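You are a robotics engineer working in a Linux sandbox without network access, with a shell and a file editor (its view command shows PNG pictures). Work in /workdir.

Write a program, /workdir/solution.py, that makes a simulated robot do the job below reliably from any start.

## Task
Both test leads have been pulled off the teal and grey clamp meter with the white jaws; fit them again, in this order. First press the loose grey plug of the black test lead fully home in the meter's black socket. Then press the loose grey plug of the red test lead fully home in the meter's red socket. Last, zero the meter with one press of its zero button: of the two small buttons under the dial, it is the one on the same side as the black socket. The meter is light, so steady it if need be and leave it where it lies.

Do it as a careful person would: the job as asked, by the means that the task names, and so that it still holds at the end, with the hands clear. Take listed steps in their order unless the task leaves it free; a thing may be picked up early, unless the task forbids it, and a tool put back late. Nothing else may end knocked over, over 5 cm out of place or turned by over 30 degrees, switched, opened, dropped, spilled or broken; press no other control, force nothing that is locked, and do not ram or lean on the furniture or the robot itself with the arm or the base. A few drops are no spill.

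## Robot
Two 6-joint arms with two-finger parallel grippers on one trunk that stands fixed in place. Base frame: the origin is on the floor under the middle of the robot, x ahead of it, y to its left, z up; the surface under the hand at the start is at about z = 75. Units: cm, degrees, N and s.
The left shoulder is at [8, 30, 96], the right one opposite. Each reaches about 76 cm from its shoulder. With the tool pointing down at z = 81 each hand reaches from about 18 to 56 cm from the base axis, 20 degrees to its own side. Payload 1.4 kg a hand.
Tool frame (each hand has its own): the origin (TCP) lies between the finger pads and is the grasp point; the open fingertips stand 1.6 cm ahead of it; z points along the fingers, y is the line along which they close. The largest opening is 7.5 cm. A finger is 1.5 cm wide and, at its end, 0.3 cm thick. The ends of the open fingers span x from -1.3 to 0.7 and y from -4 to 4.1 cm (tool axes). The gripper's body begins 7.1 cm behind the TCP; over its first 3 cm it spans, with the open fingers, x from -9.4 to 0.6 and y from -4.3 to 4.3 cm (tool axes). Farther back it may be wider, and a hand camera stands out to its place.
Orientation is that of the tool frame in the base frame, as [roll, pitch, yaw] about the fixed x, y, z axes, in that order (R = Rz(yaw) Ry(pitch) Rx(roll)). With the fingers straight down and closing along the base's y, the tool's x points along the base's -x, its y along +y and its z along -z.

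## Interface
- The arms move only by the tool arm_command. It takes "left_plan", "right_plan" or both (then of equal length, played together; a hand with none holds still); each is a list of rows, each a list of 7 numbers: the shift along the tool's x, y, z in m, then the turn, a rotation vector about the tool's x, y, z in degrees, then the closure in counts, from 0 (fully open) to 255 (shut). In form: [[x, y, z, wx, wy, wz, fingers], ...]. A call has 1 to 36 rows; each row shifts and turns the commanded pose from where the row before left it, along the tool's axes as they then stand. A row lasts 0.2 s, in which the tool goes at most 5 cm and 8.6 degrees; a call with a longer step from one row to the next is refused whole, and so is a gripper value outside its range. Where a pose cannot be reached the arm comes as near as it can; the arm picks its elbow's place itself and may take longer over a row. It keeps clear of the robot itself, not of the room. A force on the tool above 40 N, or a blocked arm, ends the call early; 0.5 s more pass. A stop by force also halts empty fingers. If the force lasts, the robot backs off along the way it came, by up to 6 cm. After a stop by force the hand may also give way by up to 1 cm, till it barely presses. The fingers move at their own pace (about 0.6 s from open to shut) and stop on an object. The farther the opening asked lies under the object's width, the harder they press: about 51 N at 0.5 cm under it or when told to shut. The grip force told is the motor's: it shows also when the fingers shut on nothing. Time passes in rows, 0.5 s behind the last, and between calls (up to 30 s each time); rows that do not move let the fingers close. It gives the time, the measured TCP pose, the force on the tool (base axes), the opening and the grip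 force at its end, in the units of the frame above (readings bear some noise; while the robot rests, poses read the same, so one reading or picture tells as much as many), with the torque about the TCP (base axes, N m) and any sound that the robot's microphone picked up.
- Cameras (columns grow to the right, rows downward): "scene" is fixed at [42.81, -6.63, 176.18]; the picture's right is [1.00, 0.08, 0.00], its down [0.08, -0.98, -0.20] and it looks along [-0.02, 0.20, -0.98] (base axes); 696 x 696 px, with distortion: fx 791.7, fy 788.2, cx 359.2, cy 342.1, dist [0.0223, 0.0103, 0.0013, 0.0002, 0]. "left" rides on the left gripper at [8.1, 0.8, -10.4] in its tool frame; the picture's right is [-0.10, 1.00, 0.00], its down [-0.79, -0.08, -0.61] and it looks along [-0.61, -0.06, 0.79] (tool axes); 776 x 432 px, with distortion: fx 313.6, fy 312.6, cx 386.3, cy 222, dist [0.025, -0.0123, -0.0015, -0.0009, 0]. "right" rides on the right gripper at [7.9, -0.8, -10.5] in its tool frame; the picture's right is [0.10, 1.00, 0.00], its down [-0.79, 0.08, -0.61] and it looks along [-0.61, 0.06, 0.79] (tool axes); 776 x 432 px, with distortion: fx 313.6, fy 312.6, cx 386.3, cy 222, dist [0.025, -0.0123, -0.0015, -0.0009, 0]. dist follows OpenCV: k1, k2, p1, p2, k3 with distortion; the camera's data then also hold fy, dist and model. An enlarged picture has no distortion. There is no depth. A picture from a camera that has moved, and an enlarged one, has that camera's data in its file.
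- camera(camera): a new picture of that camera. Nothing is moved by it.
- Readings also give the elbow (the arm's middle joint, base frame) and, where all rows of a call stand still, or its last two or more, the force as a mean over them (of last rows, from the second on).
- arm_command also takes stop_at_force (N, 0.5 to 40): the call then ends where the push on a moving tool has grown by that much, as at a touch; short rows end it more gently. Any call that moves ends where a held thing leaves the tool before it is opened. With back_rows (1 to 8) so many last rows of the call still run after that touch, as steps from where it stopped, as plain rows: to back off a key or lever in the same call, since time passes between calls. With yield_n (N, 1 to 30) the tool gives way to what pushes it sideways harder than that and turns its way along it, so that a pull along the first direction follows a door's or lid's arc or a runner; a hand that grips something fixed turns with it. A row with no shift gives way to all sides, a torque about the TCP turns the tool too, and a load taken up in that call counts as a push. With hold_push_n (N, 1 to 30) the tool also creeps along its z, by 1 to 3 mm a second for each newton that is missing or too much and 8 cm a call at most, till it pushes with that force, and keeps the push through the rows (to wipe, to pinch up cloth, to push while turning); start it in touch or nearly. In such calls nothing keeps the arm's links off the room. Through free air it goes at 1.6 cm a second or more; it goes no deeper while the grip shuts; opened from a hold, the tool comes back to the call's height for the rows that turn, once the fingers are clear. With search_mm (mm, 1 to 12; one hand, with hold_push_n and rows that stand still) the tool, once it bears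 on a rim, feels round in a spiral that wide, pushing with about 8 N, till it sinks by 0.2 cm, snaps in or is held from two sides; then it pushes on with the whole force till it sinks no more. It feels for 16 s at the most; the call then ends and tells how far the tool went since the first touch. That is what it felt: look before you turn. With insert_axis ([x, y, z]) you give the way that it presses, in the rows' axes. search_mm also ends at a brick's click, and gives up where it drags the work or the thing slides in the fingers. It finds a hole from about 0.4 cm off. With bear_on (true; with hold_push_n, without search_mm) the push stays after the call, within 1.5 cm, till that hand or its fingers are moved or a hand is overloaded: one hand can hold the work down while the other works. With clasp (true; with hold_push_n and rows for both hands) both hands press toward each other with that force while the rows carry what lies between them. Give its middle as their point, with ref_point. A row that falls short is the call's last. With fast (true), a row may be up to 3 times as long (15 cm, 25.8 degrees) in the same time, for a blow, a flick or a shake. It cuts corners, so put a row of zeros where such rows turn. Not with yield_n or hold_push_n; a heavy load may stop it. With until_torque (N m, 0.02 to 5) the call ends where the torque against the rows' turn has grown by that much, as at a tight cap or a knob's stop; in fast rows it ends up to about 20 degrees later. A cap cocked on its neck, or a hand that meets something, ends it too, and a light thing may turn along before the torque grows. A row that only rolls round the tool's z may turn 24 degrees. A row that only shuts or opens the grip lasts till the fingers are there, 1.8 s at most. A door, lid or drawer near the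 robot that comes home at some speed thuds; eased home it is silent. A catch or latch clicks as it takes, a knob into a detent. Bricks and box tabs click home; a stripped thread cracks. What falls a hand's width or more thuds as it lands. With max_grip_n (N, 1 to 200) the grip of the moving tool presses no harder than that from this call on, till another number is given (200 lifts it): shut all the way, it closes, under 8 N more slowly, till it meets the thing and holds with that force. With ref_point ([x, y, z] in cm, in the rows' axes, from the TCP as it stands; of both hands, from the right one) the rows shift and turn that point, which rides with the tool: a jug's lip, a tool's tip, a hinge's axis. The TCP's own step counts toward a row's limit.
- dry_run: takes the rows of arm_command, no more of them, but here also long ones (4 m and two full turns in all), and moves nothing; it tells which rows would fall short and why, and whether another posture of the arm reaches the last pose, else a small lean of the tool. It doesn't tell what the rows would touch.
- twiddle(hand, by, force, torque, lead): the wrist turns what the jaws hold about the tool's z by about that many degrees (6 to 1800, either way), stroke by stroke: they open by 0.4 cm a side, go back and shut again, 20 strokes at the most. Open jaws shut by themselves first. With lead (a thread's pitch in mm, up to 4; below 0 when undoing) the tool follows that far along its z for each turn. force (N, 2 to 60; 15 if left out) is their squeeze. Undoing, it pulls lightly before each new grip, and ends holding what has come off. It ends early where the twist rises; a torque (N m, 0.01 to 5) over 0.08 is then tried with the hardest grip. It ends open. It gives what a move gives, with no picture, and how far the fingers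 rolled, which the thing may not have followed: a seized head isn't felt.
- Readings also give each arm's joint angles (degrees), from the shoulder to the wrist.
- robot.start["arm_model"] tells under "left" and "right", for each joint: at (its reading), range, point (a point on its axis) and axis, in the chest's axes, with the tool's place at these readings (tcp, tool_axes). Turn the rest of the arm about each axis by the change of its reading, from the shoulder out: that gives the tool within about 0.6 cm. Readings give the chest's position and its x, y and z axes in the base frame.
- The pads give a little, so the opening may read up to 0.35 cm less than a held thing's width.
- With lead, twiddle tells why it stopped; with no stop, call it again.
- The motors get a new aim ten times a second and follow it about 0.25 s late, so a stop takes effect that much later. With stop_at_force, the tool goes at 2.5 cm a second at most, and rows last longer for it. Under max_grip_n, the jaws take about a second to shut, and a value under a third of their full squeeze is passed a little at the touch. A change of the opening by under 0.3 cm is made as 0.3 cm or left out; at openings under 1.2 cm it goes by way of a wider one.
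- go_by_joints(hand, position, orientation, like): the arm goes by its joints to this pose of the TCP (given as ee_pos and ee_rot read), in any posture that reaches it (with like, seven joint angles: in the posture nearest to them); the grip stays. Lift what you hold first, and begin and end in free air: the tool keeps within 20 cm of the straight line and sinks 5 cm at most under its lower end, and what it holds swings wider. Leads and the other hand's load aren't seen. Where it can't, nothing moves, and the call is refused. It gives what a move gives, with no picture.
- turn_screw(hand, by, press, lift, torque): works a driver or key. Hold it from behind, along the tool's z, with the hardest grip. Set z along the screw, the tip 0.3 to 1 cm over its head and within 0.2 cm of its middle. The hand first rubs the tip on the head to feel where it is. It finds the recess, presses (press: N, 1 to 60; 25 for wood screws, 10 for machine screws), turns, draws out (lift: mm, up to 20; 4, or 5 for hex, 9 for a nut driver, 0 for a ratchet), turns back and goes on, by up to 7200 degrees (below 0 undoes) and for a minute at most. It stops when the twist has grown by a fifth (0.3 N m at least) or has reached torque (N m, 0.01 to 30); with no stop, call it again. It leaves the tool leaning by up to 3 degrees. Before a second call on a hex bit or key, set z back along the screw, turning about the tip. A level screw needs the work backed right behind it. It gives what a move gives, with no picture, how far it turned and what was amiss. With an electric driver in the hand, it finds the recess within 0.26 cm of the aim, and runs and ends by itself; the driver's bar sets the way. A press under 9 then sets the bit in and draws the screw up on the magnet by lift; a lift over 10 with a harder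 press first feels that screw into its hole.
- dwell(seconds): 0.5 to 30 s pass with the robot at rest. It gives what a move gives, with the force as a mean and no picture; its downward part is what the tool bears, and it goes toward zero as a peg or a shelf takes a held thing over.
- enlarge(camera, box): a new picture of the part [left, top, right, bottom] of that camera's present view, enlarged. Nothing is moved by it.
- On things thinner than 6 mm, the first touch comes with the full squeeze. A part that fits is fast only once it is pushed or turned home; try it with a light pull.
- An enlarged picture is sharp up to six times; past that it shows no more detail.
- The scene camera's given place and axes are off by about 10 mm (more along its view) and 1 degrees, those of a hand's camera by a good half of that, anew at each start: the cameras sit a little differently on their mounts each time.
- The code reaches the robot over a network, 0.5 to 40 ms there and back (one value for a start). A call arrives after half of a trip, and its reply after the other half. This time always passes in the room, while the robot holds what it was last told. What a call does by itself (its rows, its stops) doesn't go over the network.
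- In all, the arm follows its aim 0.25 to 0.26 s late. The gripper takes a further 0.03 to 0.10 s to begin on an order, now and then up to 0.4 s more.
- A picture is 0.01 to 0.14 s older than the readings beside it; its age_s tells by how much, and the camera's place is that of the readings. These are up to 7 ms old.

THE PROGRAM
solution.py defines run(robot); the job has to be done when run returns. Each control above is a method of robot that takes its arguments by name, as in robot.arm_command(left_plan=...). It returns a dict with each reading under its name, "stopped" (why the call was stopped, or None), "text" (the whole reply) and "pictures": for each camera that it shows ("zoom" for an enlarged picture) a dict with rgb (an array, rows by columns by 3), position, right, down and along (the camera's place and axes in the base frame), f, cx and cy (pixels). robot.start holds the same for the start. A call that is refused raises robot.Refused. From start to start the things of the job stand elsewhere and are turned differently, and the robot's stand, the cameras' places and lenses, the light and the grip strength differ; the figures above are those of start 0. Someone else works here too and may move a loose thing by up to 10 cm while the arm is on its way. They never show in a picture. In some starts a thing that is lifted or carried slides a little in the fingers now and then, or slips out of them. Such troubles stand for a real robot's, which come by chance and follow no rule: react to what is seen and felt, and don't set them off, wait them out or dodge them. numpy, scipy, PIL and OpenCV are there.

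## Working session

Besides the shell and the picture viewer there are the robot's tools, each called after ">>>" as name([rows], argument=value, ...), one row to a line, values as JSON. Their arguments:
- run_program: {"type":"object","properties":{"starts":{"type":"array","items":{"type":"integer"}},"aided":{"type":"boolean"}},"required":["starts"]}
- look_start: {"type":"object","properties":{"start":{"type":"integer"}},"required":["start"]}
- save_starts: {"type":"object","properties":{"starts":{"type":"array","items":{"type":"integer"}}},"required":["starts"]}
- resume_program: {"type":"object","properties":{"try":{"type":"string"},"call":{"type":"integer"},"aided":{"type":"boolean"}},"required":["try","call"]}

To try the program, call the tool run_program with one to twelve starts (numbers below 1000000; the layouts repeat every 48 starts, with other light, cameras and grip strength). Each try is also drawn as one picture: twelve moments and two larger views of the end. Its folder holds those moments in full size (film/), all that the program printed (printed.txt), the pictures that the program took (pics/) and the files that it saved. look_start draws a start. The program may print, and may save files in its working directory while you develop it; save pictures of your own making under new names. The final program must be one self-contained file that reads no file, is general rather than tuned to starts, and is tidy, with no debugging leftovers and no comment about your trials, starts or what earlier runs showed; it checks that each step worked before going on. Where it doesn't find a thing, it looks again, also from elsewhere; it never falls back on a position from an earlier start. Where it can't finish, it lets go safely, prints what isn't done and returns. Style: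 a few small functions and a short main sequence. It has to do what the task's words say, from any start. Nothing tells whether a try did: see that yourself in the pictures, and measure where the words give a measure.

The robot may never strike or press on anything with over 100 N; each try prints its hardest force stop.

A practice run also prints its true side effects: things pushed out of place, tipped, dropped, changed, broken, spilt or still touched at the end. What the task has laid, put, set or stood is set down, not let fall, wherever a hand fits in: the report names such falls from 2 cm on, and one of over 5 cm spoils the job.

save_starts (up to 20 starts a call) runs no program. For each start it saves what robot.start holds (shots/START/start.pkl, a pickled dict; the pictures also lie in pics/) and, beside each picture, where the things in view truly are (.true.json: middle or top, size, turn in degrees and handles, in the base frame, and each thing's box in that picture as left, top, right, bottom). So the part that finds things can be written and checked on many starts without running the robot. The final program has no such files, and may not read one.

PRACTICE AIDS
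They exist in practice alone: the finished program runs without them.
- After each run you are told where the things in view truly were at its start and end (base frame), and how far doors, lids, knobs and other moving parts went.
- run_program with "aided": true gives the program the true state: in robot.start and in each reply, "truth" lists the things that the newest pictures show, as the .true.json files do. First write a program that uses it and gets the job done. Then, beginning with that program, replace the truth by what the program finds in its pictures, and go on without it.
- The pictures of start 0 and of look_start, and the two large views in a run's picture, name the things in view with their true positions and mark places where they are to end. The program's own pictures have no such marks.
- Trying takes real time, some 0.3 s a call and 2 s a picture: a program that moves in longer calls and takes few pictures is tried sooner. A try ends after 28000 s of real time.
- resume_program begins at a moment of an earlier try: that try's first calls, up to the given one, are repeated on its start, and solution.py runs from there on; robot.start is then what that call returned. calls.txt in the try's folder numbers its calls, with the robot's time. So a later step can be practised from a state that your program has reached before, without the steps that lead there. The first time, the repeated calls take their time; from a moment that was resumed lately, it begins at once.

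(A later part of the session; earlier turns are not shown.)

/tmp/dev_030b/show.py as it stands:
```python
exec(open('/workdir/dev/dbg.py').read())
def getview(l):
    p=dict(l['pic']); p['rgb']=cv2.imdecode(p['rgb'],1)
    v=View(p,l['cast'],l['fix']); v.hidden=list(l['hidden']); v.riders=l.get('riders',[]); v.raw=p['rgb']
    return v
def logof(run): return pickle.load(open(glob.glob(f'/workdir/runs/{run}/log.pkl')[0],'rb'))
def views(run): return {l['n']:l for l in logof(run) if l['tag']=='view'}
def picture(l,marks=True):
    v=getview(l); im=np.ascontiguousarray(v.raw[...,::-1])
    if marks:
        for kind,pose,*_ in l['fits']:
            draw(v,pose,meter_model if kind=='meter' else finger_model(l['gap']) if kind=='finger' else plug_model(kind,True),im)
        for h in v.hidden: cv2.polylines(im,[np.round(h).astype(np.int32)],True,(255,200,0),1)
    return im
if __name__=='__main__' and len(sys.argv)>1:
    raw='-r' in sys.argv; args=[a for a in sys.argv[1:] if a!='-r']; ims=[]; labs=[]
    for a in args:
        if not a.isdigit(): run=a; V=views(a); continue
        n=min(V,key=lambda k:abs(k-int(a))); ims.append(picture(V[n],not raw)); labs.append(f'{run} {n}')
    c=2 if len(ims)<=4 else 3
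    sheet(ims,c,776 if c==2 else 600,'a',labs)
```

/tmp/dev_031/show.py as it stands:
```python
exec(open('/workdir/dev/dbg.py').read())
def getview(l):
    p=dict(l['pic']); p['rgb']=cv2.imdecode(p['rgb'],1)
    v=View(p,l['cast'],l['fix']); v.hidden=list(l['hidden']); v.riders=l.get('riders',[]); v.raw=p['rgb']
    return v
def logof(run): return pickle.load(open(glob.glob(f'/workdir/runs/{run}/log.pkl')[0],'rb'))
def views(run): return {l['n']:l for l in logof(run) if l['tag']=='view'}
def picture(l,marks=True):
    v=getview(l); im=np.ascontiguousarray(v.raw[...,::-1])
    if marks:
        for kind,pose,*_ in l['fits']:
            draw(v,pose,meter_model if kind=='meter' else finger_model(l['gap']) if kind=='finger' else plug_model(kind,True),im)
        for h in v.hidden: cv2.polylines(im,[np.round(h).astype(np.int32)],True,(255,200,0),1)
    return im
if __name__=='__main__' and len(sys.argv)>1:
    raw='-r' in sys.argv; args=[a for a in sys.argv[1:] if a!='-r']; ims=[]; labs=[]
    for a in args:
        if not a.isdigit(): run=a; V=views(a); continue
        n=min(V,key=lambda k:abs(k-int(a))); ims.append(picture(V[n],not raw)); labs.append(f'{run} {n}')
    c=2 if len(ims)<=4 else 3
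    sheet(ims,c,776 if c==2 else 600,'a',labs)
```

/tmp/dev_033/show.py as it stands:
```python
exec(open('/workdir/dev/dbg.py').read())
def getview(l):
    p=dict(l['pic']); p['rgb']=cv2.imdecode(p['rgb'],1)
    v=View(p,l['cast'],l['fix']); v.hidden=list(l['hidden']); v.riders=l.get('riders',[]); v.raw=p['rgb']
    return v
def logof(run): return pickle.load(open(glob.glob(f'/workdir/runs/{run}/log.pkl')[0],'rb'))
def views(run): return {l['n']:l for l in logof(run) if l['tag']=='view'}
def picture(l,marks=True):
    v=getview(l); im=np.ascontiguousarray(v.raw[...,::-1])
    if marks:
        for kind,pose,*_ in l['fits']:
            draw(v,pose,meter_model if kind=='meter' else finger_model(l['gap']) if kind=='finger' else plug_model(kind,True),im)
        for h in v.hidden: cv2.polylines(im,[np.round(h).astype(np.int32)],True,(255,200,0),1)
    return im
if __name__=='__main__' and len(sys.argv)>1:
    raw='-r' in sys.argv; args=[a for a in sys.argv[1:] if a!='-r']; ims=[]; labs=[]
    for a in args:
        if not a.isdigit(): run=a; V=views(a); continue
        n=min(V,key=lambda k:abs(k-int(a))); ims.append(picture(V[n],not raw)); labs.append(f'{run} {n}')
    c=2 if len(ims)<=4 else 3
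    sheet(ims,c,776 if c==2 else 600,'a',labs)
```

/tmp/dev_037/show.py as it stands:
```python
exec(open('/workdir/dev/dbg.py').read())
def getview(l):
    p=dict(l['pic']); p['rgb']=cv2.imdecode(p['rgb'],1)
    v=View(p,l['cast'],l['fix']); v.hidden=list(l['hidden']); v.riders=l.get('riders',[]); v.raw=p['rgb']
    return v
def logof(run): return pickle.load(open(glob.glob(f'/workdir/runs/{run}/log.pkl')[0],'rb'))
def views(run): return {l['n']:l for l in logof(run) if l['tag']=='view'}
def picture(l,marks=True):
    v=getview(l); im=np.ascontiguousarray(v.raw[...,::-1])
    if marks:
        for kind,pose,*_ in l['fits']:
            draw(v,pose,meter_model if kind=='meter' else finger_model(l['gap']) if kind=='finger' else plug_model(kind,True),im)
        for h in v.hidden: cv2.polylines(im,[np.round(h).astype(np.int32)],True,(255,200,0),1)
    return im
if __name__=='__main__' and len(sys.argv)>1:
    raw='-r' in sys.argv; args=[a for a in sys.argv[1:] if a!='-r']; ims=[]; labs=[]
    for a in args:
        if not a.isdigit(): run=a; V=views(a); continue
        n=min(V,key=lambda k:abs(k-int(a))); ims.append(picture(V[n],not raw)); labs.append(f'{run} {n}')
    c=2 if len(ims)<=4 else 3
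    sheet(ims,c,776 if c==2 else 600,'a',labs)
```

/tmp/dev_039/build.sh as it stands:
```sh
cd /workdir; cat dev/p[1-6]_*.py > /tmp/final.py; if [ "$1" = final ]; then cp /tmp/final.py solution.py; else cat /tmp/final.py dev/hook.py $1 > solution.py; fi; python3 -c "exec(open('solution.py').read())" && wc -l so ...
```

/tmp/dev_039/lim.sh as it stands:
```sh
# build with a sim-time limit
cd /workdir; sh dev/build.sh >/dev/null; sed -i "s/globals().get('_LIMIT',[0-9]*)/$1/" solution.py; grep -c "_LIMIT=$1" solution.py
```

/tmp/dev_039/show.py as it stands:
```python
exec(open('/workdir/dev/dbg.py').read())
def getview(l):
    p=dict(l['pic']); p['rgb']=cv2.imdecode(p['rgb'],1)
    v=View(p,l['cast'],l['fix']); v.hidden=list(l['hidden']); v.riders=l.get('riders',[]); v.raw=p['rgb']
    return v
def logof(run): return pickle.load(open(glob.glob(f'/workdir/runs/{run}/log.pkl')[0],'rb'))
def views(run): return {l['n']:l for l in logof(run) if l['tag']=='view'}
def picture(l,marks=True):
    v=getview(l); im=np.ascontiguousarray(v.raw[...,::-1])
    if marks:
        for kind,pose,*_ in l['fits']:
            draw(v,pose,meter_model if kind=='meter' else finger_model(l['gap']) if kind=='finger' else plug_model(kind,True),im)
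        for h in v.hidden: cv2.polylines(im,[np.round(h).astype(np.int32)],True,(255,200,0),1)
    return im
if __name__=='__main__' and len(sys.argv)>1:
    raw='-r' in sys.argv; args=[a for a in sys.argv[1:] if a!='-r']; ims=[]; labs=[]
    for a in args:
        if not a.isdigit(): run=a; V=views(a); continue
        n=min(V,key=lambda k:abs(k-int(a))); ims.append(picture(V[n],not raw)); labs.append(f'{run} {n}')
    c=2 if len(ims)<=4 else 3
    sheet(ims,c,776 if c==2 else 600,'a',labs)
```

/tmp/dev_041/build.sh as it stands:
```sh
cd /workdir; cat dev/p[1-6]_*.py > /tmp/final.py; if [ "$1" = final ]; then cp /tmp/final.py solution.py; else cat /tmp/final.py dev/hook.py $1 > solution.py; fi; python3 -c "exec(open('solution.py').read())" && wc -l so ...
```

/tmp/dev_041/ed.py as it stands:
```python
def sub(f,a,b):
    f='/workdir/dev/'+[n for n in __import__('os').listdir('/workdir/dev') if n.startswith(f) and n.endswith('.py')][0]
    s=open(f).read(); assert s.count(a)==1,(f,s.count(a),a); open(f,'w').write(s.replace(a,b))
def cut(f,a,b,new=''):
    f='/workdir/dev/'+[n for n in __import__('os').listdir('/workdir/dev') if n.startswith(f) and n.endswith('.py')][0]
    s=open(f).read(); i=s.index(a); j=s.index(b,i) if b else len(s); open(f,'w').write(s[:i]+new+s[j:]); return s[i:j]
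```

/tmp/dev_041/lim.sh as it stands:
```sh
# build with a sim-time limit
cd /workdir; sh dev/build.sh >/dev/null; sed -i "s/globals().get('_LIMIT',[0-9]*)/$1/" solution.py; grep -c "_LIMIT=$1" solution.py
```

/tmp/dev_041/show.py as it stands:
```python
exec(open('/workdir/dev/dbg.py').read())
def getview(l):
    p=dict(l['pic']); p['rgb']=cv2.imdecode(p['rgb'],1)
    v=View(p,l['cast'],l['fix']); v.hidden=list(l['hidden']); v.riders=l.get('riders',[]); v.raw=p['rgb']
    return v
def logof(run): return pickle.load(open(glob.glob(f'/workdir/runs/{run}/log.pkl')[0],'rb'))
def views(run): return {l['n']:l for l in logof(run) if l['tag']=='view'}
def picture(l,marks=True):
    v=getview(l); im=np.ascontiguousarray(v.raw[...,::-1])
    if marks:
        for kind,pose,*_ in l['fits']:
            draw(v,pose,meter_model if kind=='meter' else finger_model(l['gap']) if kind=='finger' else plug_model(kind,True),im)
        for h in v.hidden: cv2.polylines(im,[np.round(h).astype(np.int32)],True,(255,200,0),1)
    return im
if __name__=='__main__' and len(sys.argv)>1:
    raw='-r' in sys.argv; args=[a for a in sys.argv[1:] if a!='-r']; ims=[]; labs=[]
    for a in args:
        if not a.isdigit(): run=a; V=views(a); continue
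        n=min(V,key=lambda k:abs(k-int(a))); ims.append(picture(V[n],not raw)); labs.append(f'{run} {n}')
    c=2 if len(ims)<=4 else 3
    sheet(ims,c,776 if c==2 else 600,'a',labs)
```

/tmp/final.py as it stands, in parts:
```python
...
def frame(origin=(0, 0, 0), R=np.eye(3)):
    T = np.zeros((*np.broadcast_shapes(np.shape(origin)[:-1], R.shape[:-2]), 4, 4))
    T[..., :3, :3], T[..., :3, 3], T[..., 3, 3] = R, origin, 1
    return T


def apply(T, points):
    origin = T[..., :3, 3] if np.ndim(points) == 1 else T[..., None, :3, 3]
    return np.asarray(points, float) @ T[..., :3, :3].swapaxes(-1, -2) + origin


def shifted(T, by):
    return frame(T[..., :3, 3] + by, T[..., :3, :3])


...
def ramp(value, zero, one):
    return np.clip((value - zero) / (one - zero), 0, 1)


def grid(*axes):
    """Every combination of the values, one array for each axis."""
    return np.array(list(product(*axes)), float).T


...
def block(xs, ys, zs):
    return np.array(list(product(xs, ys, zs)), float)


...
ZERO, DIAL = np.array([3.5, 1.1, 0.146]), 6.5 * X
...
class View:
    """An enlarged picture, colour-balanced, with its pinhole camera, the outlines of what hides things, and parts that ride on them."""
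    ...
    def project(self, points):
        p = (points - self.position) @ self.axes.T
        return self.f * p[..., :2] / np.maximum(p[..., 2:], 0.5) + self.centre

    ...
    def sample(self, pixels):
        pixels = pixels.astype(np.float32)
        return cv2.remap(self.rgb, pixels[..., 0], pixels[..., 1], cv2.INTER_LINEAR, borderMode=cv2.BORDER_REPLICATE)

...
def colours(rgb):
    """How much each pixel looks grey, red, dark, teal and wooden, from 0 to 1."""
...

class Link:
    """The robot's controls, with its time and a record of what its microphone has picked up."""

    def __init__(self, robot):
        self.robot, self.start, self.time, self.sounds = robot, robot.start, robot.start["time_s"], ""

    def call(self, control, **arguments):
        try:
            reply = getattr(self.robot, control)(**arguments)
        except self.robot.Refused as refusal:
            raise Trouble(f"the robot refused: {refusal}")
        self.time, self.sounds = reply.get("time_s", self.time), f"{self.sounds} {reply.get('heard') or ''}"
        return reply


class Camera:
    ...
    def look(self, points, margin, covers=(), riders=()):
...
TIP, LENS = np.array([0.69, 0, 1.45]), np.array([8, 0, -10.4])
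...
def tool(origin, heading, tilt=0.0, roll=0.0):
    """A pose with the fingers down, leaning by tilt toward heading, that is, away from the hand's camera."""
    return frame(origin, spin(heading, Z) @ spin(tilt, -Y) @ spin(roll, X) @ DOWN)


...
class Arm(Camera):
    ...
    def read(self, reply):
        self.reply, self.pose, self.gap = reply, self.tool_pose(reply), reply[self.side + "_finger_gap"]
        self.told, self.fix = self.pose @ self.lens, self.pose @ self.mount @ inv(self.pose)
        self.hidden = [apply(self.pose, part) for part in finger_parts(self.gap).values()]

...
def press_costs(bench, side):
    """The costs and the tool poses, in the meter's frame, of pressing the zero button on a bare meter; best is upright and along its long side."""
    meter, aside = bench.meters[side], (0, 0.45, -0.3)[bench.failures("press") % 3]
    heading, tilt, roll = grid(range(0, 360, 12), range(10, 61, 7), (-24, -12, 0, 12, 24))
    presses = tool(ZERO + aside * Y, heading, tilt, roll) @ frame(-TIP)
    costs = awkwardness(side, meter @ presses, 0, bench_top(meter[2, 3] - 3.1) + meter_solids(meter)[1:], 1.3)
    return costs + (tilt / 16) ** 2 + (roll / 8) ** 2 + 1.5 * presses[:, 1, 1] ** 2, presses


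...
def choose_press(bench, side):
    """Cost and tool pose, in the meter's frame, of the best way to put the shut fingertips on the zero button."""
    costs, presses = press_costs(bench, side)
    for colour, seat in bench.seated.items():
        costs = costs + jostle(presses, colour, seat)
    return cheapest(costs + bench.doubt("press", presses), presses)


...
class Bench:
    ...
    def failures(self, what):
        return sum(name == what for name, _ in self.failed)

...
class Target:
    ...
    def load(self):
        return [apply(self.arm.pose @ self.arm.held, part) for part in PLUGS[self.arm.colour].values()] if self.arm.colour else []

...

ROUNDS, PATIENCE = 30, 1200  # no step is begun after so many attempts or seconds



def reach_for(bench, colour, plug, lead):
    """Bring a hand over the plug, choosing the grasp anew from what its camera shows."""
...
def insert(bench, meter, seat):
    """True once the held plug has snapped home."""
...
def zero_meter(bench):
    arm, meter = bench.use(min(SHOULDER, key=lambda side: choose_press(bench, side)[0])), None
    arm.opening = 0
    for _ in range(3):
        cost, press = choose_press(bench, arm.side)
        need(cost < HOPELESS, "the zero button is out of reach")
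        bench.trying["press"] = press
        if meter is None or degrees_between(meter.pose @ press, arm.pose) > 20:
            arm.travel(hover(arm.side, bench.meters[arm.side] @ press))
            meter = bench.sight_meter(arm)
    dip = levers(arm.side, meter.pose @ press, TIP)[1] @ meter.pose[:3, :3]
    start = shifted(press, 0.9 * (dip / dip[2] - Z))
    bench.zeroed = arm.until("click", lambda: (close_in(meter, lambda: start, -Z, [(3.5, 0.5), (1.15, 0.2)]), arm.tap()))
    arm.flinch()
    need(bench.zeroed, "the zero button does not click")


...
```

```bash
cd /workdir; for d in runs/042*; do s=${d##*start}; printf "%s L%-2d t=%s clicks=%s again=%s thud=%s %s\n" $(basename $d) $((s%48)) "$(tail -1 $d/calls.txt | awk '{print $2}')" "$(grep HEARD $d/log.txt | grep -o click | wc -l)" "$(grep -c 'this step again' $d/log.txt)" "$(grep HEARD $d/log.txt | grep -c thud)" "$(grep -E -o 'LATE|Not done.*' $d/log.txt | head -1)"; done; grep -A200 "BEGIN zero" runs/042_start316/log.txt | cut -c1-170 | awk 'NR<25 || NR>38' | head -70
```

```text
042_start312 L24 t=345.0 clicks=1 again=0 thud=0 
042_start313 L25 t=278.7 clicks=1 again=0 thud=0 
042_start314 L26 t=226.9 clicks=1 again=0 thud=0 
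042_start315 L27 t=307.3 clicks=1 again=0 thud=0 
042_start316 L28 t=266.6 clicks=1 again=0 thud=0 
042_start317 L29 t=282.8 clicks=1 again=0 thud=0 
042_start318 L30 t=209.3 clicks=1 again=0 thud=0 
042_start319 L31 t=259.6 clicks=1 again=0 thud=0 
042_start320 L32 t=220.1 clicks=1 again=0 thud=0 
042_start321 L33 t=226.9 clicks=1 again=0 thud=0 
042_start322 L34 t=291.3 clicks=1 again=0 thud=0 
042_start323 L35 t=237.2 clicks=1 again=0 thud=0 
110 187.1 BEGIN zero_meter
111 194.9   move l 19 [38.96 -1.21 85.46] h-95 t8 r7 lag [-0.1  -0.21 -0.16] F [-5.2  5.9 -0.5] gap 0.0 lee27
112 194.9  fit left meter [42.1  -2.54 79.44] z[-0.06  0.06  1.  ] h-178 0.82 328 moved [-0.87 -2.17  1.34] 6
112 194.9  settle [-0.48 -3.09 -0.96] 6.1
113 201.7   move l 10 [38.42 -4.37 84.7 ] h-95 t13 r4 lag [ 0.02  0.   -0.33] F [-4.2  4.2  0.2] gap 0.0 lee22
114 201.7  fit left meter [42.15 -2.4  79.34] z[-0.06  0.07  1.  ] h-178 0.77 286 moved [ 0.04  0.14 -0.11] 1
114 201.7  nudge [ 0.34  0.2  -2.6 ]
115 204.1   move l 7 [38.83 -4.41 82.41] h-95 t13 r4 lag [-0.09  0.29 -0.67] F [ 0.2 -0.4  1.1] gap 0.0 lee25
116 204.1  fit left meter [42.05 -2.26 79.29] z[-0.06  0.07  1.  ] h-178 0.82 291 moved [-0.1   0.14 -0.04] 0
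116 204.1  nudge [-0.18  0.4  -0.34]
117 205.6   move l 3 [38.56 -3.98 81.8 ] h-95 t12 r4 lag [ 0.01  0.24 -0.4 ] F [ 1.  -2.4  1.1] gap 0.0 lee25
118 205.6  fit left meter [42.04 -2.19 79.33] z[-0.06  0.07  1.  ] h-178 0.81 278 moved [-0.01  0.07  0.04] 0
118 205.6 TAP
119 206.8   move l 1 [38.55 -3.99 81.72] h-95 t12 r4 lag [ 0.01  0.26 -0.37] F [ 1.2 -1.9  1.6] gap 0.0 lee25
120 207.5   move l 1 [38.56 -3.98 81.73] h-95 t12 r4 lag [-0.01  0.26 -0.43] F [ 0.5 -1.3  1.4] gap 0.0 lee25
121 208.3   move l 1 [38.56 -3.98 81.7 ] h-95 t13 r4 lag [-0.02  0.27 -0.44] F [ 0.5 -1.6  1.1] gap 0.0 lee25
122 209.0   move l 1 [38.56 -3.98 81.69] h-95 t12 r4 lag [-0.03  0.28 -0.48] F [ 1.2 -0.9  1.6] gap 0.0 lee25
123 209.7   move l 1 [38.5  -3.77 81.52] h-95 t12 r3 lag [ 0.02  0.08 -0.36] F [-4.6  4.1  0.2] gap 0.0 lee25
124 210.5   move l 1 [38.51 -3.77 81.52] h-95 t12 r3 lag [ 0.   0.1 -0.4] F [-2.6  3.8  1.1] gap 0.0 lee25
125 211.2   move l 1 [38.51 -3.77 81.52] h-95 t12 r3 lag [-0.01  0.11 -0.45] F [-4.   3.4  0.3] gap 0.0 lee25
126 211.9   move l 1 [38.5  -3.77 81.48] h-95 t12 r3 lag [-0.01  0.12 -0.46] F [-1.9  0.3  1. ] gap 0.0 lee25
127 212.7   move l 1 [38.5  -3.75 81.27] h-95 t12 r3 lag [-0.02  0.11 -0.3 ] F [-3.4  5.1  0.6] gap 0.0 lee25
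128 213.4   move l 1 [38.5  -3.76 81.27] h-95 t12 r3 lag [-0.03  0.13 -0.34] F [-3.7  3.3  1. ] gap 0.0 lee25
129 214.1   move l 1 [38.52 -3.77 81.25] h-95 t12 r3 lag [-0.06  0.15 -0.37] F [ 0.2 -1.1 -0.8] gap 0.0 lee25
144 225.1   move l 1 [38.53 -3.72 81.13] h-95 t12 r3 lag [-0.24  0.28 -0.95] F [-1.3  0.7  2. ] gap 0.0 lee25
145 225.8   move l 1 [38.53 -3.71 81.12] h-95 t12 r3 lag [-0.25  0.29 -0.99] F [-2.4  2.   2.1] gap 0.0 lee25
146 226.5   move l 1 [38.54 -3.71 81.11] h-95 t12 r3 lag [-0.27  0.3  -1.02] F [-0.8 -0.3  2.3] gap 0.0 lee25
147 227.3   move l 1 [38.55 -3.72 81.09] h-95 t12 r3 lag [-0.29  0.32 -1.05] F [-0.4  0.3  2.5] gap 0.0 lee25
148 228.0   move l 1 [38.54 -3.71 81.09] h-95 t12 r3 lag [-0.29  0.32 -1.1 ] F [-2.1 -0.5  2.9] gap 0.0 lee25
149 228.7   move l 1 [38.52 -3.72 81.08] h-95 t12 r3 lag [-0.28  0.34 -1.13] F [-1.   0.6  5.3] gap 0.0 lee25
150 229.5   move l 1 [38.53 -3.72 81.09] h-95 t12 r3 lag [-0.3   0.36 -1.19] F [-0.8  0.4  4.7] gap 0.0 lee25
151 230.2   move l 1 [38.53 -3.72 81.09] h-95 t12 r3 lag [-0.31  0.37 -1.23] F [-0.8 -0.1  4.8] gap 0.0 lee25
152 230.9   move l 1 [38.53 -3.74 81.1 ] h-95 t12 r3 lag [-0.33  0.4  -1.29] F [ 1.9 -2.7  3.1] gap 0.0 lee25
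153 231.7   move l 1 [38.52 -3.75 81.08] h-95 t12 r3 lag [-0.33  0.42 -1.32] F [ 0.8 -1.5  3.4] gap 0.0 lee25
154 232.4   move l 1 [38.52 -3.75 81.08] h-95 t12 r3 lag [-0.34  0.44 -1.36] F [-0.8 -1.   4.9] gap 0.0 lee25
155 233.1   move l 1 [38.53 -3.75 81.06] h-95 t12 r3 lag [-0.36  0.45 -1.39] F [ 0.2 -1.1  4.5] gap 0.0 lee25
156 233.8   move l 1 [38.53 -3.75 81.06] h-95 t12 r3 lag [-0.37  0.46 -1.44] F [-0.3 -0.6  4.7] gap 0.0 lee25
157 234.6   move l 1 [38.49 -3.73 81.06] h-95 t12 r2 lag [-0.34  0.45 -1.48] F [-3.9  3.2  3.3] gap 0.0 lee25
158 235.3   move l 1 [38.52 -3.72 81.03] h-95 t12 r2 lag [-0.39  0.46 -1.5 ] F [-4.8  4.2  4.5] gap 0.0 lee25
159 236.0   move l 1 [38.52 -3.73 81.04] h-95 t12 r2 lag [-0.4   0.48 -1.56] F [-5.1  3.1  3.5] gap 0.0 lee25
160 236.8   move l 1 [38.51 -3.75 81.04] h-95 t12 r2 lag [-0.4   0.51 -1.6 ] F [-2.4  1.5  4.6] gap 0.0 lee25
161 237.5   move l 1 [38.52 -3.74 81.03] h-95 t12 r2 lag [-0.42  0.52 -1.64] F [-1.4 -0.4  4.9] gap 0.0 lee25
162 238.2   move l 1 [38.52 -3.74 81.03] h-95 t12 r2 lag [-0.43  0.53 -1.68] F [-0.6  0.4  5.4] gap 0.0 lee25
163 238.9   move l 1 [38.52 -3.74 81.03] h-95 t12 r2 lag [-0.44  0.54 -1.73] F [ 1.4 -2.2  6.2] gap 0.0 lee25
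164 239.7   move l 1 [38.55 -3.74 81.01] h-95 t12 r2 lag [-0.49  0.55 -1.76] F [ 0.7 -2.1  6. ] gap 0.0 lee25
165 240.4   move l 1 [38.54 -3.73 81.01] h-95 t12 r2 lag [-0.49  0.56 -1.8 ] F [ 0.6 -0.1  6.5] gap 0.0 lee25
166 241.1   move l 1 [38.54 -3.73 81.  ] h-95 t12 r2 lag [-0.5   0.57 -1.84] F [-0.7 -0.4  7. ] gap 0.0 lee25
167 241.9   move l 1 [38.54 -3.73 81.01] h-95 t12 r2 lag [-0.51  0.58 -1.9 ] F [ 0.  -0.2  6.4] gap 0.0 lee25
168 242.6   move l 1 [38.56 -3.73 81.02] h-95 t12 r2 lag [-0.54  0.6  -1.95] F [ 2.9 -2.9  6.3] gap 0.0 lee25
169 243.3   move l 1 [38.53 -3.75 81.  ] h-95 t12 r2 lag [-0.53  0.63 -1.98] F [ 1.2 -3.2  7.9] gap 0.0 lee25
170 244.1   move l 1 [38.53 -3.75 81.  ] h-95 t12 r2 lag [-0.54  0.64 -2.02] F [ 1.2 -2.6  7. ] gap 0.0 lee25
171 244.8   move l 1 [38.52 -3.73 80.97] h-95 t12 r2 lag [-0.54  0.64 -2.04] F [-5.6  4.8  5.9] gap 0.0 lee25
172 245.5   move l 1 [38.53 -3.74 80.96] h-95 t12 r2 lag [-0.56  0.66 -2.08] F [-3.5  3.7  6.5] gap 0.0 lee25
173 246.3   move l 1 [38.55 -3.73 80.96] h-95 t12 r2 lag [-0.59  0.66 -2.12] F [-2.7  1.2  5.7] gap 0.0 lee25
174 247.0   move l 1 [38.55 -3.74 80.96] h-95 t12 r2 lag [-0.61  0.69 -2.17] F [-0.5 -0.7  7.7] gap 0.0 lee25
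175 247.7   move l 1 [38.55 -3.74 80.96] h-95 t12 r2 lag [-0.62  0.7  -2.21] F [-0.5  0.3  7.3] gap 0.0 lee25
176 248.4   move l 1 [38.52 -3.72 80.95] h-95 t11 r2 lag [-0.6   0.69 -2.25] F [-4.1  3.   6.2] gap 0.0 lee25
177 249.2   move l 1 [38.52 -3.72 80.95] h-95 t11 r2 lag [-0.61  0.71 -2.3 ] F [-4.4  4.   7.3] gap 0.0 lee25
178 249.9   move l 1 [38.52 -3.72 80.92] h-95 t11 r2 lag [-0.63  0.72 -2.31] F [-3.1  2.2  8. ] gap 0.0 lee25
179 250.6   move l 1 [38.53 -3.71 80.93] h-95 t11 r2 lag [-0.65  0.72 -2.37] F [-2.5  0.8  7.8] gap 0.0 lee25
180 251.4   move l 1 [38.53 -3.71 80.94] h-95 t11 r2 lag [-0.66  0.74 -2.42] F [-1.9  0.6  8.2] gap 0.0 lee25
181 252.1   move l 1 [38.52 -3.72 80.93] h-95 t11 r2 lag [-0.66  0.76 -2.46] F [-2.1  2.4  7.7] gap 0.0 lee25
182 252.8   move l 1 [38.52 -3.74 80.94] h-95 t11 r2 lag [-0.68  0.79 -2.52] F [ 0.8 -0.2  8.2] gap 0.0 lee25
183 253.6   move l 1 [38.52 -3.74 80.94] h-95 t11 r2 lag [-0.69  0.81 -2.56] F [ 0.8 -1.6  7.8] gap 0.0 lee25
184 254.3   move l 1 [38.52 -3.73 80.94] h-95 t11 r2 lag [-0.7   0.81 -2.61] F [ 0.6 -1.6  9. ] gap 0.0 lee25
185 255.0   move l 1 [38.5  -3.76 80.93] h-95 t11 r2 lag [-0.69  0.85 -2.64] F [ 1.4 -1.8  8.1] gap 0.0 lee25
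186 255.7   move l 1 [38.54 -3.72 80.9 ] h-95 t11 r2 lag [-0.75  0.83 -2.66] F [ 0.5 -2.9  9.7] gap 0.0 lee25
187 256.5   move l 1 [38.53 -3.73 80.91] h-95 t11 r2 lag [-0.75  0.85 -2.72] F [-1.4 -0.5  8.4] gap 0.0 lee25
188 257.2 HEARD click
188 257.2   move l 1 [38.53 -3.73 80.9 ] h-95 t11 r2 lag [-0.76  0.86 -2.75] F [ 1.  -2.5  8.2] gap 0.0 lee25
```

View /workdir/runs/042_start316/film.png

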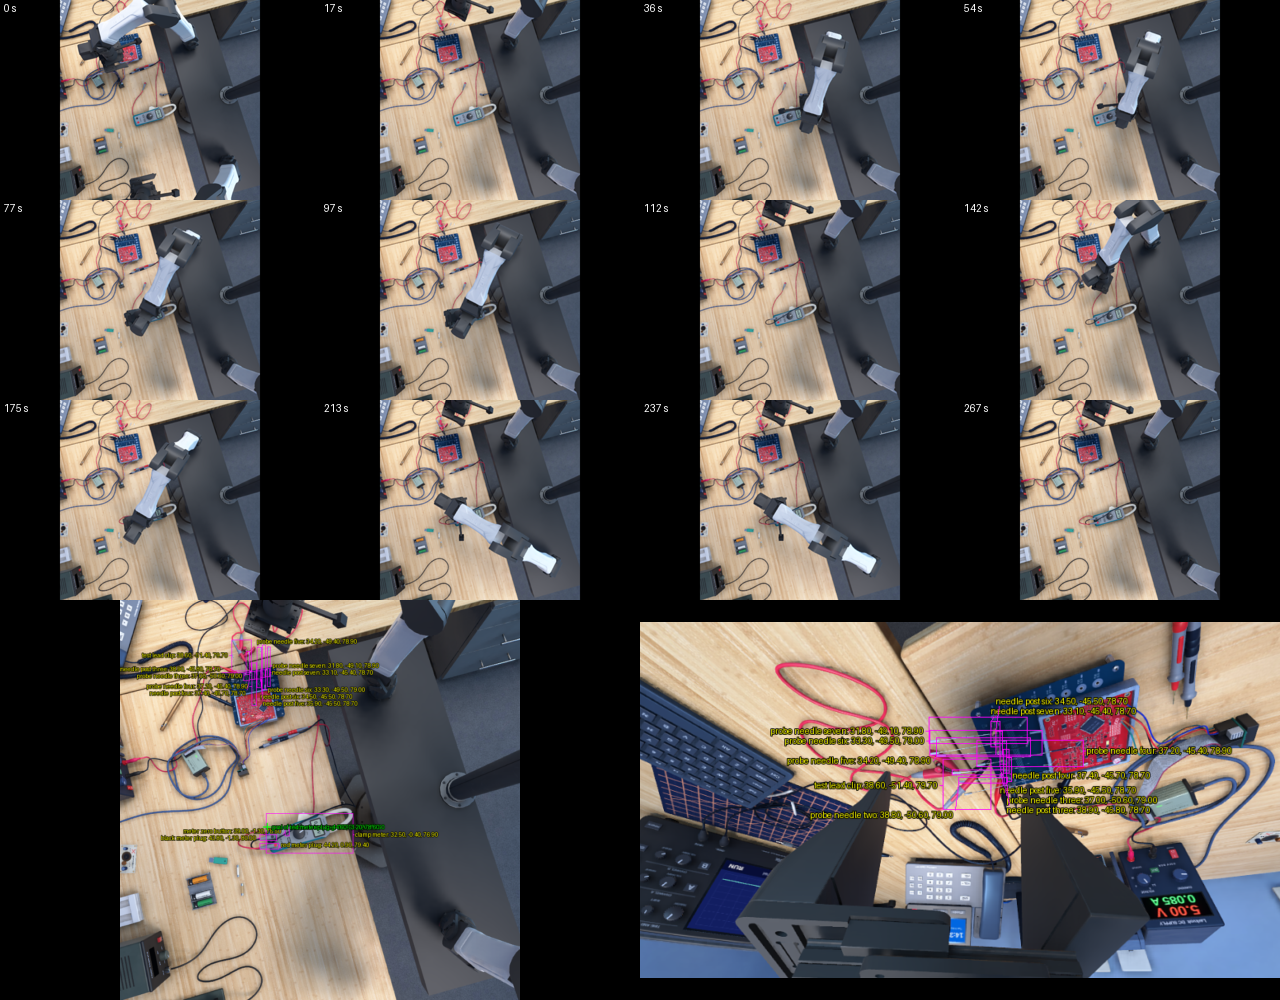

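```bash
cd /workdir; grep -A200 "HEARD click" runs/042_start316/log.txt | cut -c1-170; python3 dev/show.py 042_start316 -r 112 114 116 118 194; ls runs/042_start316/film
```

```text
188 257.2 HEARD click
188 257.2   move l 1 [38.53 -3.73 80.9 ] h-95 t11 r2 lag [-0.76  0.86 -2.75] F [ 1.  -2.5  8.2] gap 0.0 lee25
189 257.9   move l 1 [39.6  -4.6  85.98] h-94 t15 r7 lag [-0.05 -0.24  0.5 ] F [ 1.  -1.6 -2.3] gap 0.0 lee24
189 257.9 DONE zero_meter
190 259.7   move l 6 [39.46 -4.32 90.56] h-94 t15 r7 lag [-0.21 -0.23  0.9 ] F [-2.5  2.5 -2.1] gap 0.0 lee18
191 260.4   move l 1 [39.44 -4.37 92.08] h-94 t15 r7 lag [-0.27 -0.1   0.79] F [ 0.1  0.7 -2.7] gap 0.0 lee16
192 261.9   move l 3 [39.4  -4.42 92.3 ] h-94 t15 r7 lag [-0.23 -0.05  0.57] F [ 1.4 -1.1  0. ] gap 7.5 lee16
193 266.4   move l 19 [25.08 44.94 94.14] h35 t15 r-0 lag [-0.08  0.06 -0.14] F [1.7 0.6 0.4] gap 7.5 lee15
194 266.4  fit scene meter [43.35  0.94 80.8 ] z[-0.12 -0.04  0.99] h-179 0.69 316 moved [-0.36  0.1   2.7 ] 0
194 266.4 SURVEY [43.73  0.88 78.1 ] z[-0.12 -0.04  0.99] h-179 ['black', 'red'] True
194 266.4 END
00_0s.png
01_17s.png
02_36s.png
03_54s.png
04_77s.png
05_97s.png
06_112s.png
07_142s.png
08_175s.png
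09_213s.png
10_237s.png
11_267s.png
```

View /workdir/viz/a.png

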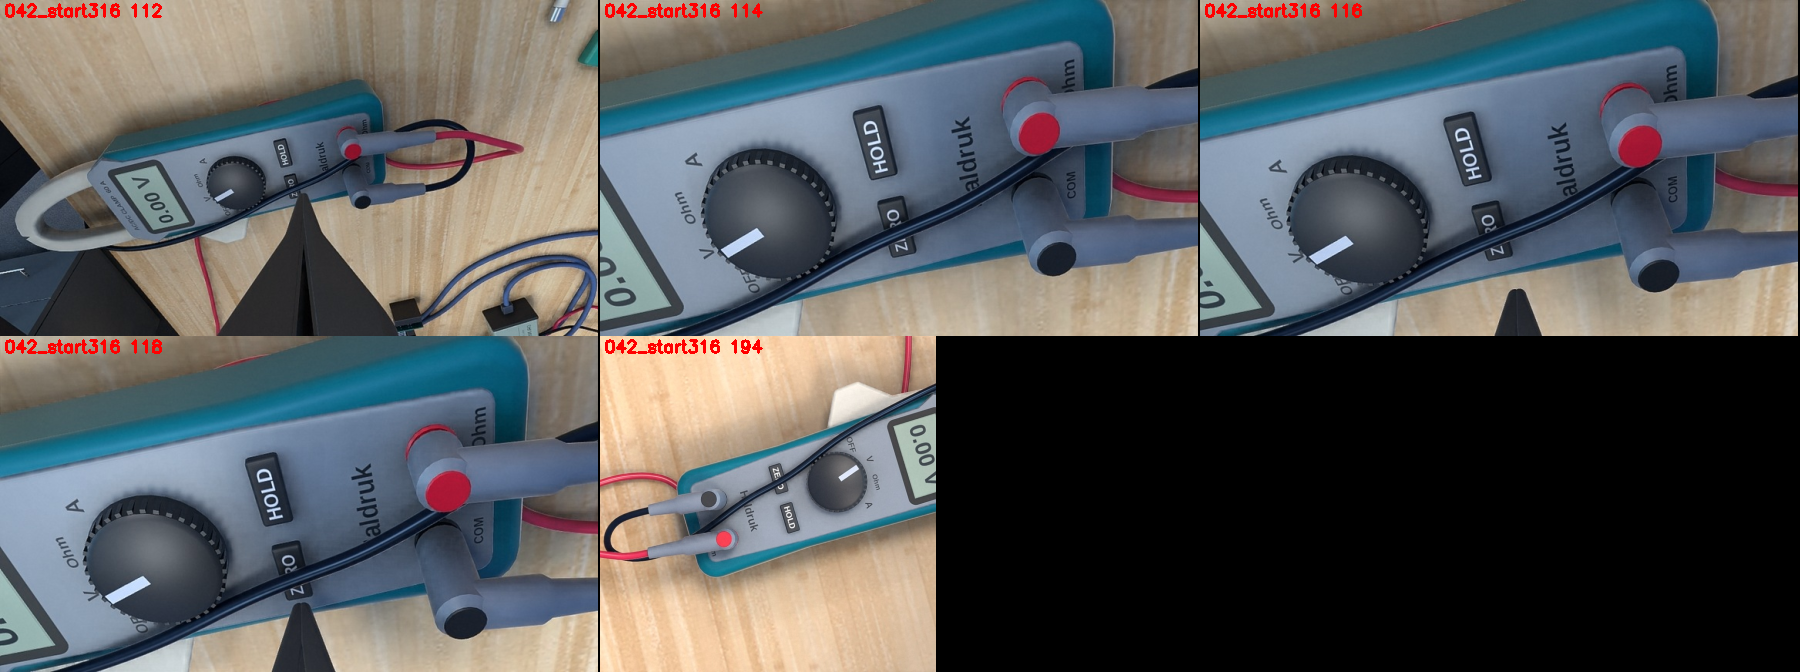

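```bash
cd /workdir; cat dev/show.py | head -40; python3 - <<'E'
import sys; sys.path.insert(0,'dev')
from ed import *
sub('p6_','''attempts or seconds



''','''attempts or seconds


''')
sub('p5_','''    meter, aside = bench.meters[side], (0, 0.45, -0.3)[bench.failures("press") % 3]
    heading, tilt, roll = grid(range(0, 360, 12), range(10, 61, 7), (-24, -12, 0, 12, 24))
    presses = tool(ZERO + aside * Y, heading, tilt, roll) @ frame(-TIP)
''','''    heading, tilt, roll = grid(range(0, 360, 12), range(10, 61, 7), (-24, -12, 0, 12, 24))
    meter, presses = bench.meters[side], tool(ZERO, heading, tilt, roll) @ frame(-TIP)
''')
sub('p3_','''class Link:''','''def button_shifts(view, meter):
    """Shifts from the middle of the zero button along its length, best first: a lead that lies across it shows on the face to both sides."""
    shifts, marks = np.array([0, 0.5, -0.45]), block((-0.65, 0.65), np.linspace(-0.9, 0.9, 19), (0,))
    shown = colours(view.sample(view.project(apply(meter, ZERO + marks))[None]))
    covered = np.maximum(shown["black"], shown["red"]) > 0.6
    return shifts[np.argsort((covered * ramp(abs(marks[:, 1] - shifts[:, None]), 0.55, 0.15)).sum(1) + 2 * abs(shifts))]


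class Link:''')
sub('p6_','''    arm.opening = 0
    for _ in range(3):
        cost, press = choose_press(bench, arm.side)''','''    arm.opening, aside = 0, button_shifts(bench.scene.look(apply(bench.meter, ZERO[None]), 3), bench.meter)[bench.failures("press") % 3]
    for _ in range(3):
        cost, press = choose_press(bench, arm.side)''')
sub('p6_',"start = shifted(press, 0.9 * (dip / dip[2] - Z))","start = shifted(press, aside * Y + 0.9 * (dip / dip[2] - Z))")
E
sh dev/build.sh; cat > dev/t_btn.py <<'E'
import sys,glob,pickle; exec(open('/tmp/final.py').read())
tiles=[]
for d in sorted(glob.glob('runs/039*')+glob.glob('runs/04*')):
    t=open(d+'/log.txt').read()
    if 'BEGIN zero' not in t: continue
    n=int([l for l in t.split('\n') if 'BEGIN zero' in l][0].split()[0])
    L=[e for e in pickle.load(open(d+'/log.pkl','rb')) if e['tag']=='view' and e['cam']=='scene' and e['n']<=n and e['fits'] and e['fits'][-1][0]=='meter']
    e=L[-1]; p=dict(e['pic']); p['rgb']=cv2.imdecode(p['rgb'],1)
    v=View(p,e['cast'],e['fix']); pose=e['fits'][-1][1]; eye=v.position
    m=frame(eye+(pose[:3,3]-eye)*(78.1-eye[2])/(pose[2,3]-eye[2]),pose[:3,:3])
    s=button_shifts(v,m)
    lat=np.dstack(np.meshgrid(np.linspace(-2,2,150),np.linspace(2,-2,150),0))+ZERO
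    px=v.project(apply(m,lat)).astype(np.float32); im=cv2.remap(p['rgb'],px,None,cv2.INTER_LINEAR)[...,::-1].copy()
    cv2.circle(im,(75,int(75-s[0]*37.5)),4,(0,255,0),-1); cv2.putText(im,d[-3:],(2,14),0,0.5,(0,0,255),2); tiles.append(im)
while len(tiles)%10: tiles.append(0*tiles[0])
cv2.imwrite('viz/a.png',np.vstack([np.hstack(tiles[i:i+10]) for i in range(0,len(tiles),10)]))
E
python3 dev/t_btn.py
```

```text
exec(open('/workdir/dev/dbg.py').read())
def getview(l):
    p=dict(l['pic']); p['rgb']=cv2.imdecode(p['rgb'],1)
    v=View(p,l['cast'],l['fix']); v.hidden=list(l['hidden']); v.riders=l.get('riders',[]); v.raw=p['rgb']
    return v
def logof(run): return pickle.load(open(glob.glob(f'/workdir/runs/{run}/log.pkl')[0],'rb'))
def views(run): return {l['n']:l for l in logof(run) if l['tag']=='view'}
def picture(l,marks=True):
    v=getview(l); im=np.ascontiguousarray(v.raw[...,::-1])
    if marks:
        for kind,pose,*_ in l['fits']:
            draw(v,pose,meter_model if kind=='meter' else finger_model(l['gap']) if kind=='finger' else plug_model(kind,True),im)
        for h in v.hidden: cv2.polylines(im,[np.round(h).astype(np.int32)],True,(255,200,0),1)
    return im
if __name__=='__main__' and len(sys.argv)>1:
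    raw='-r' in sys.argv; args=[a for a in sys.argv[1:] if a!='-r']; ims=[]; labs=[]
    for a in args:
        if not a.isdigit(): run=a; V=views(a); continue
        n=min(V,key=lambda k:abs(k-int(a))); ims.append(picture(V[n],not raw)); labs.append(f'{run} {n}')
    c=2 if len(ims)<=4 else 3
    sheet(ims,c,776 if c==2 else 600,'a',labs)
1816 solution.py
```

View /workdir/viz/a.png

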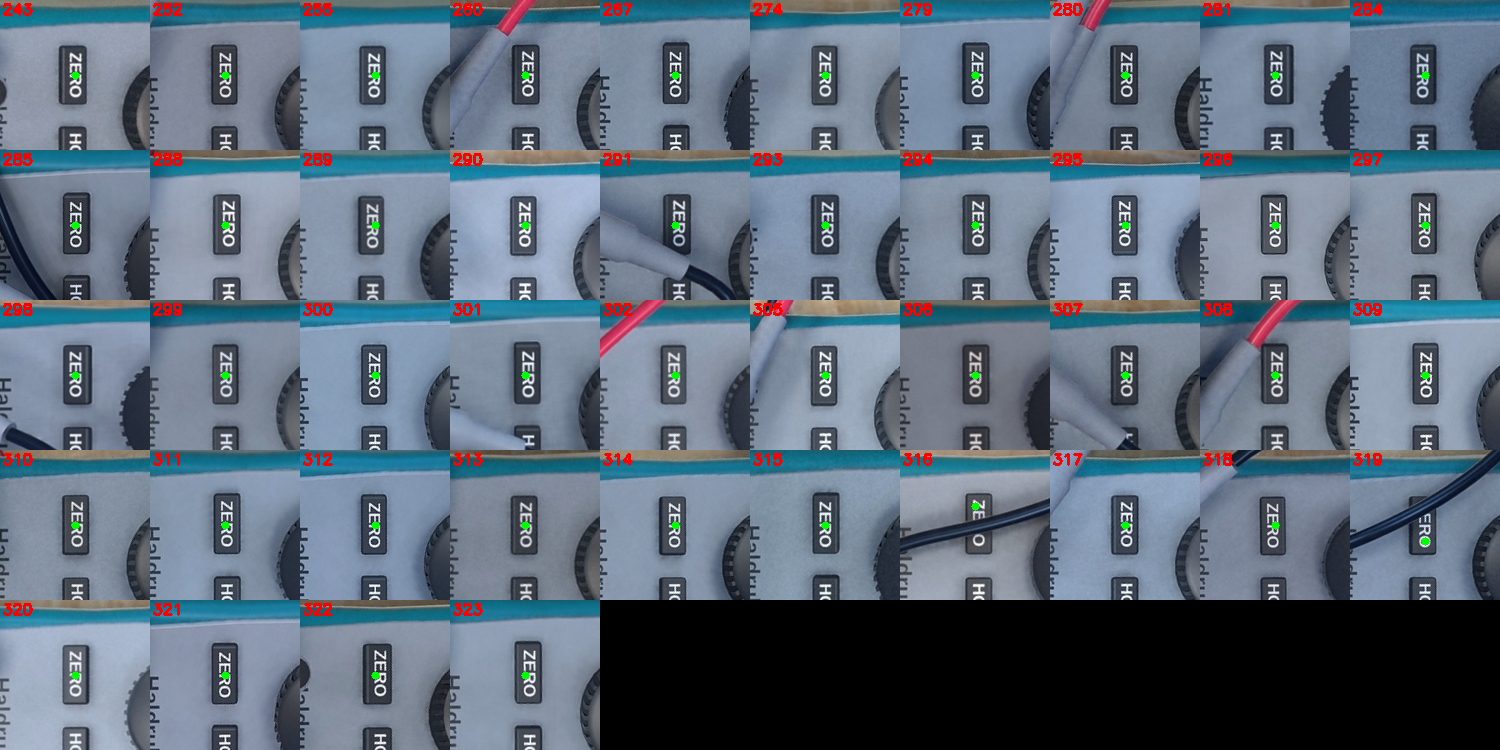

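```bash
cd /workdir; sed -i 's/np.array(\[0, 0.5, -0.45\])/np.array([0, 0.6, -0.5])/' dev/p3_vision.py; sh dev/lim.sh 900
```

```text
1
```

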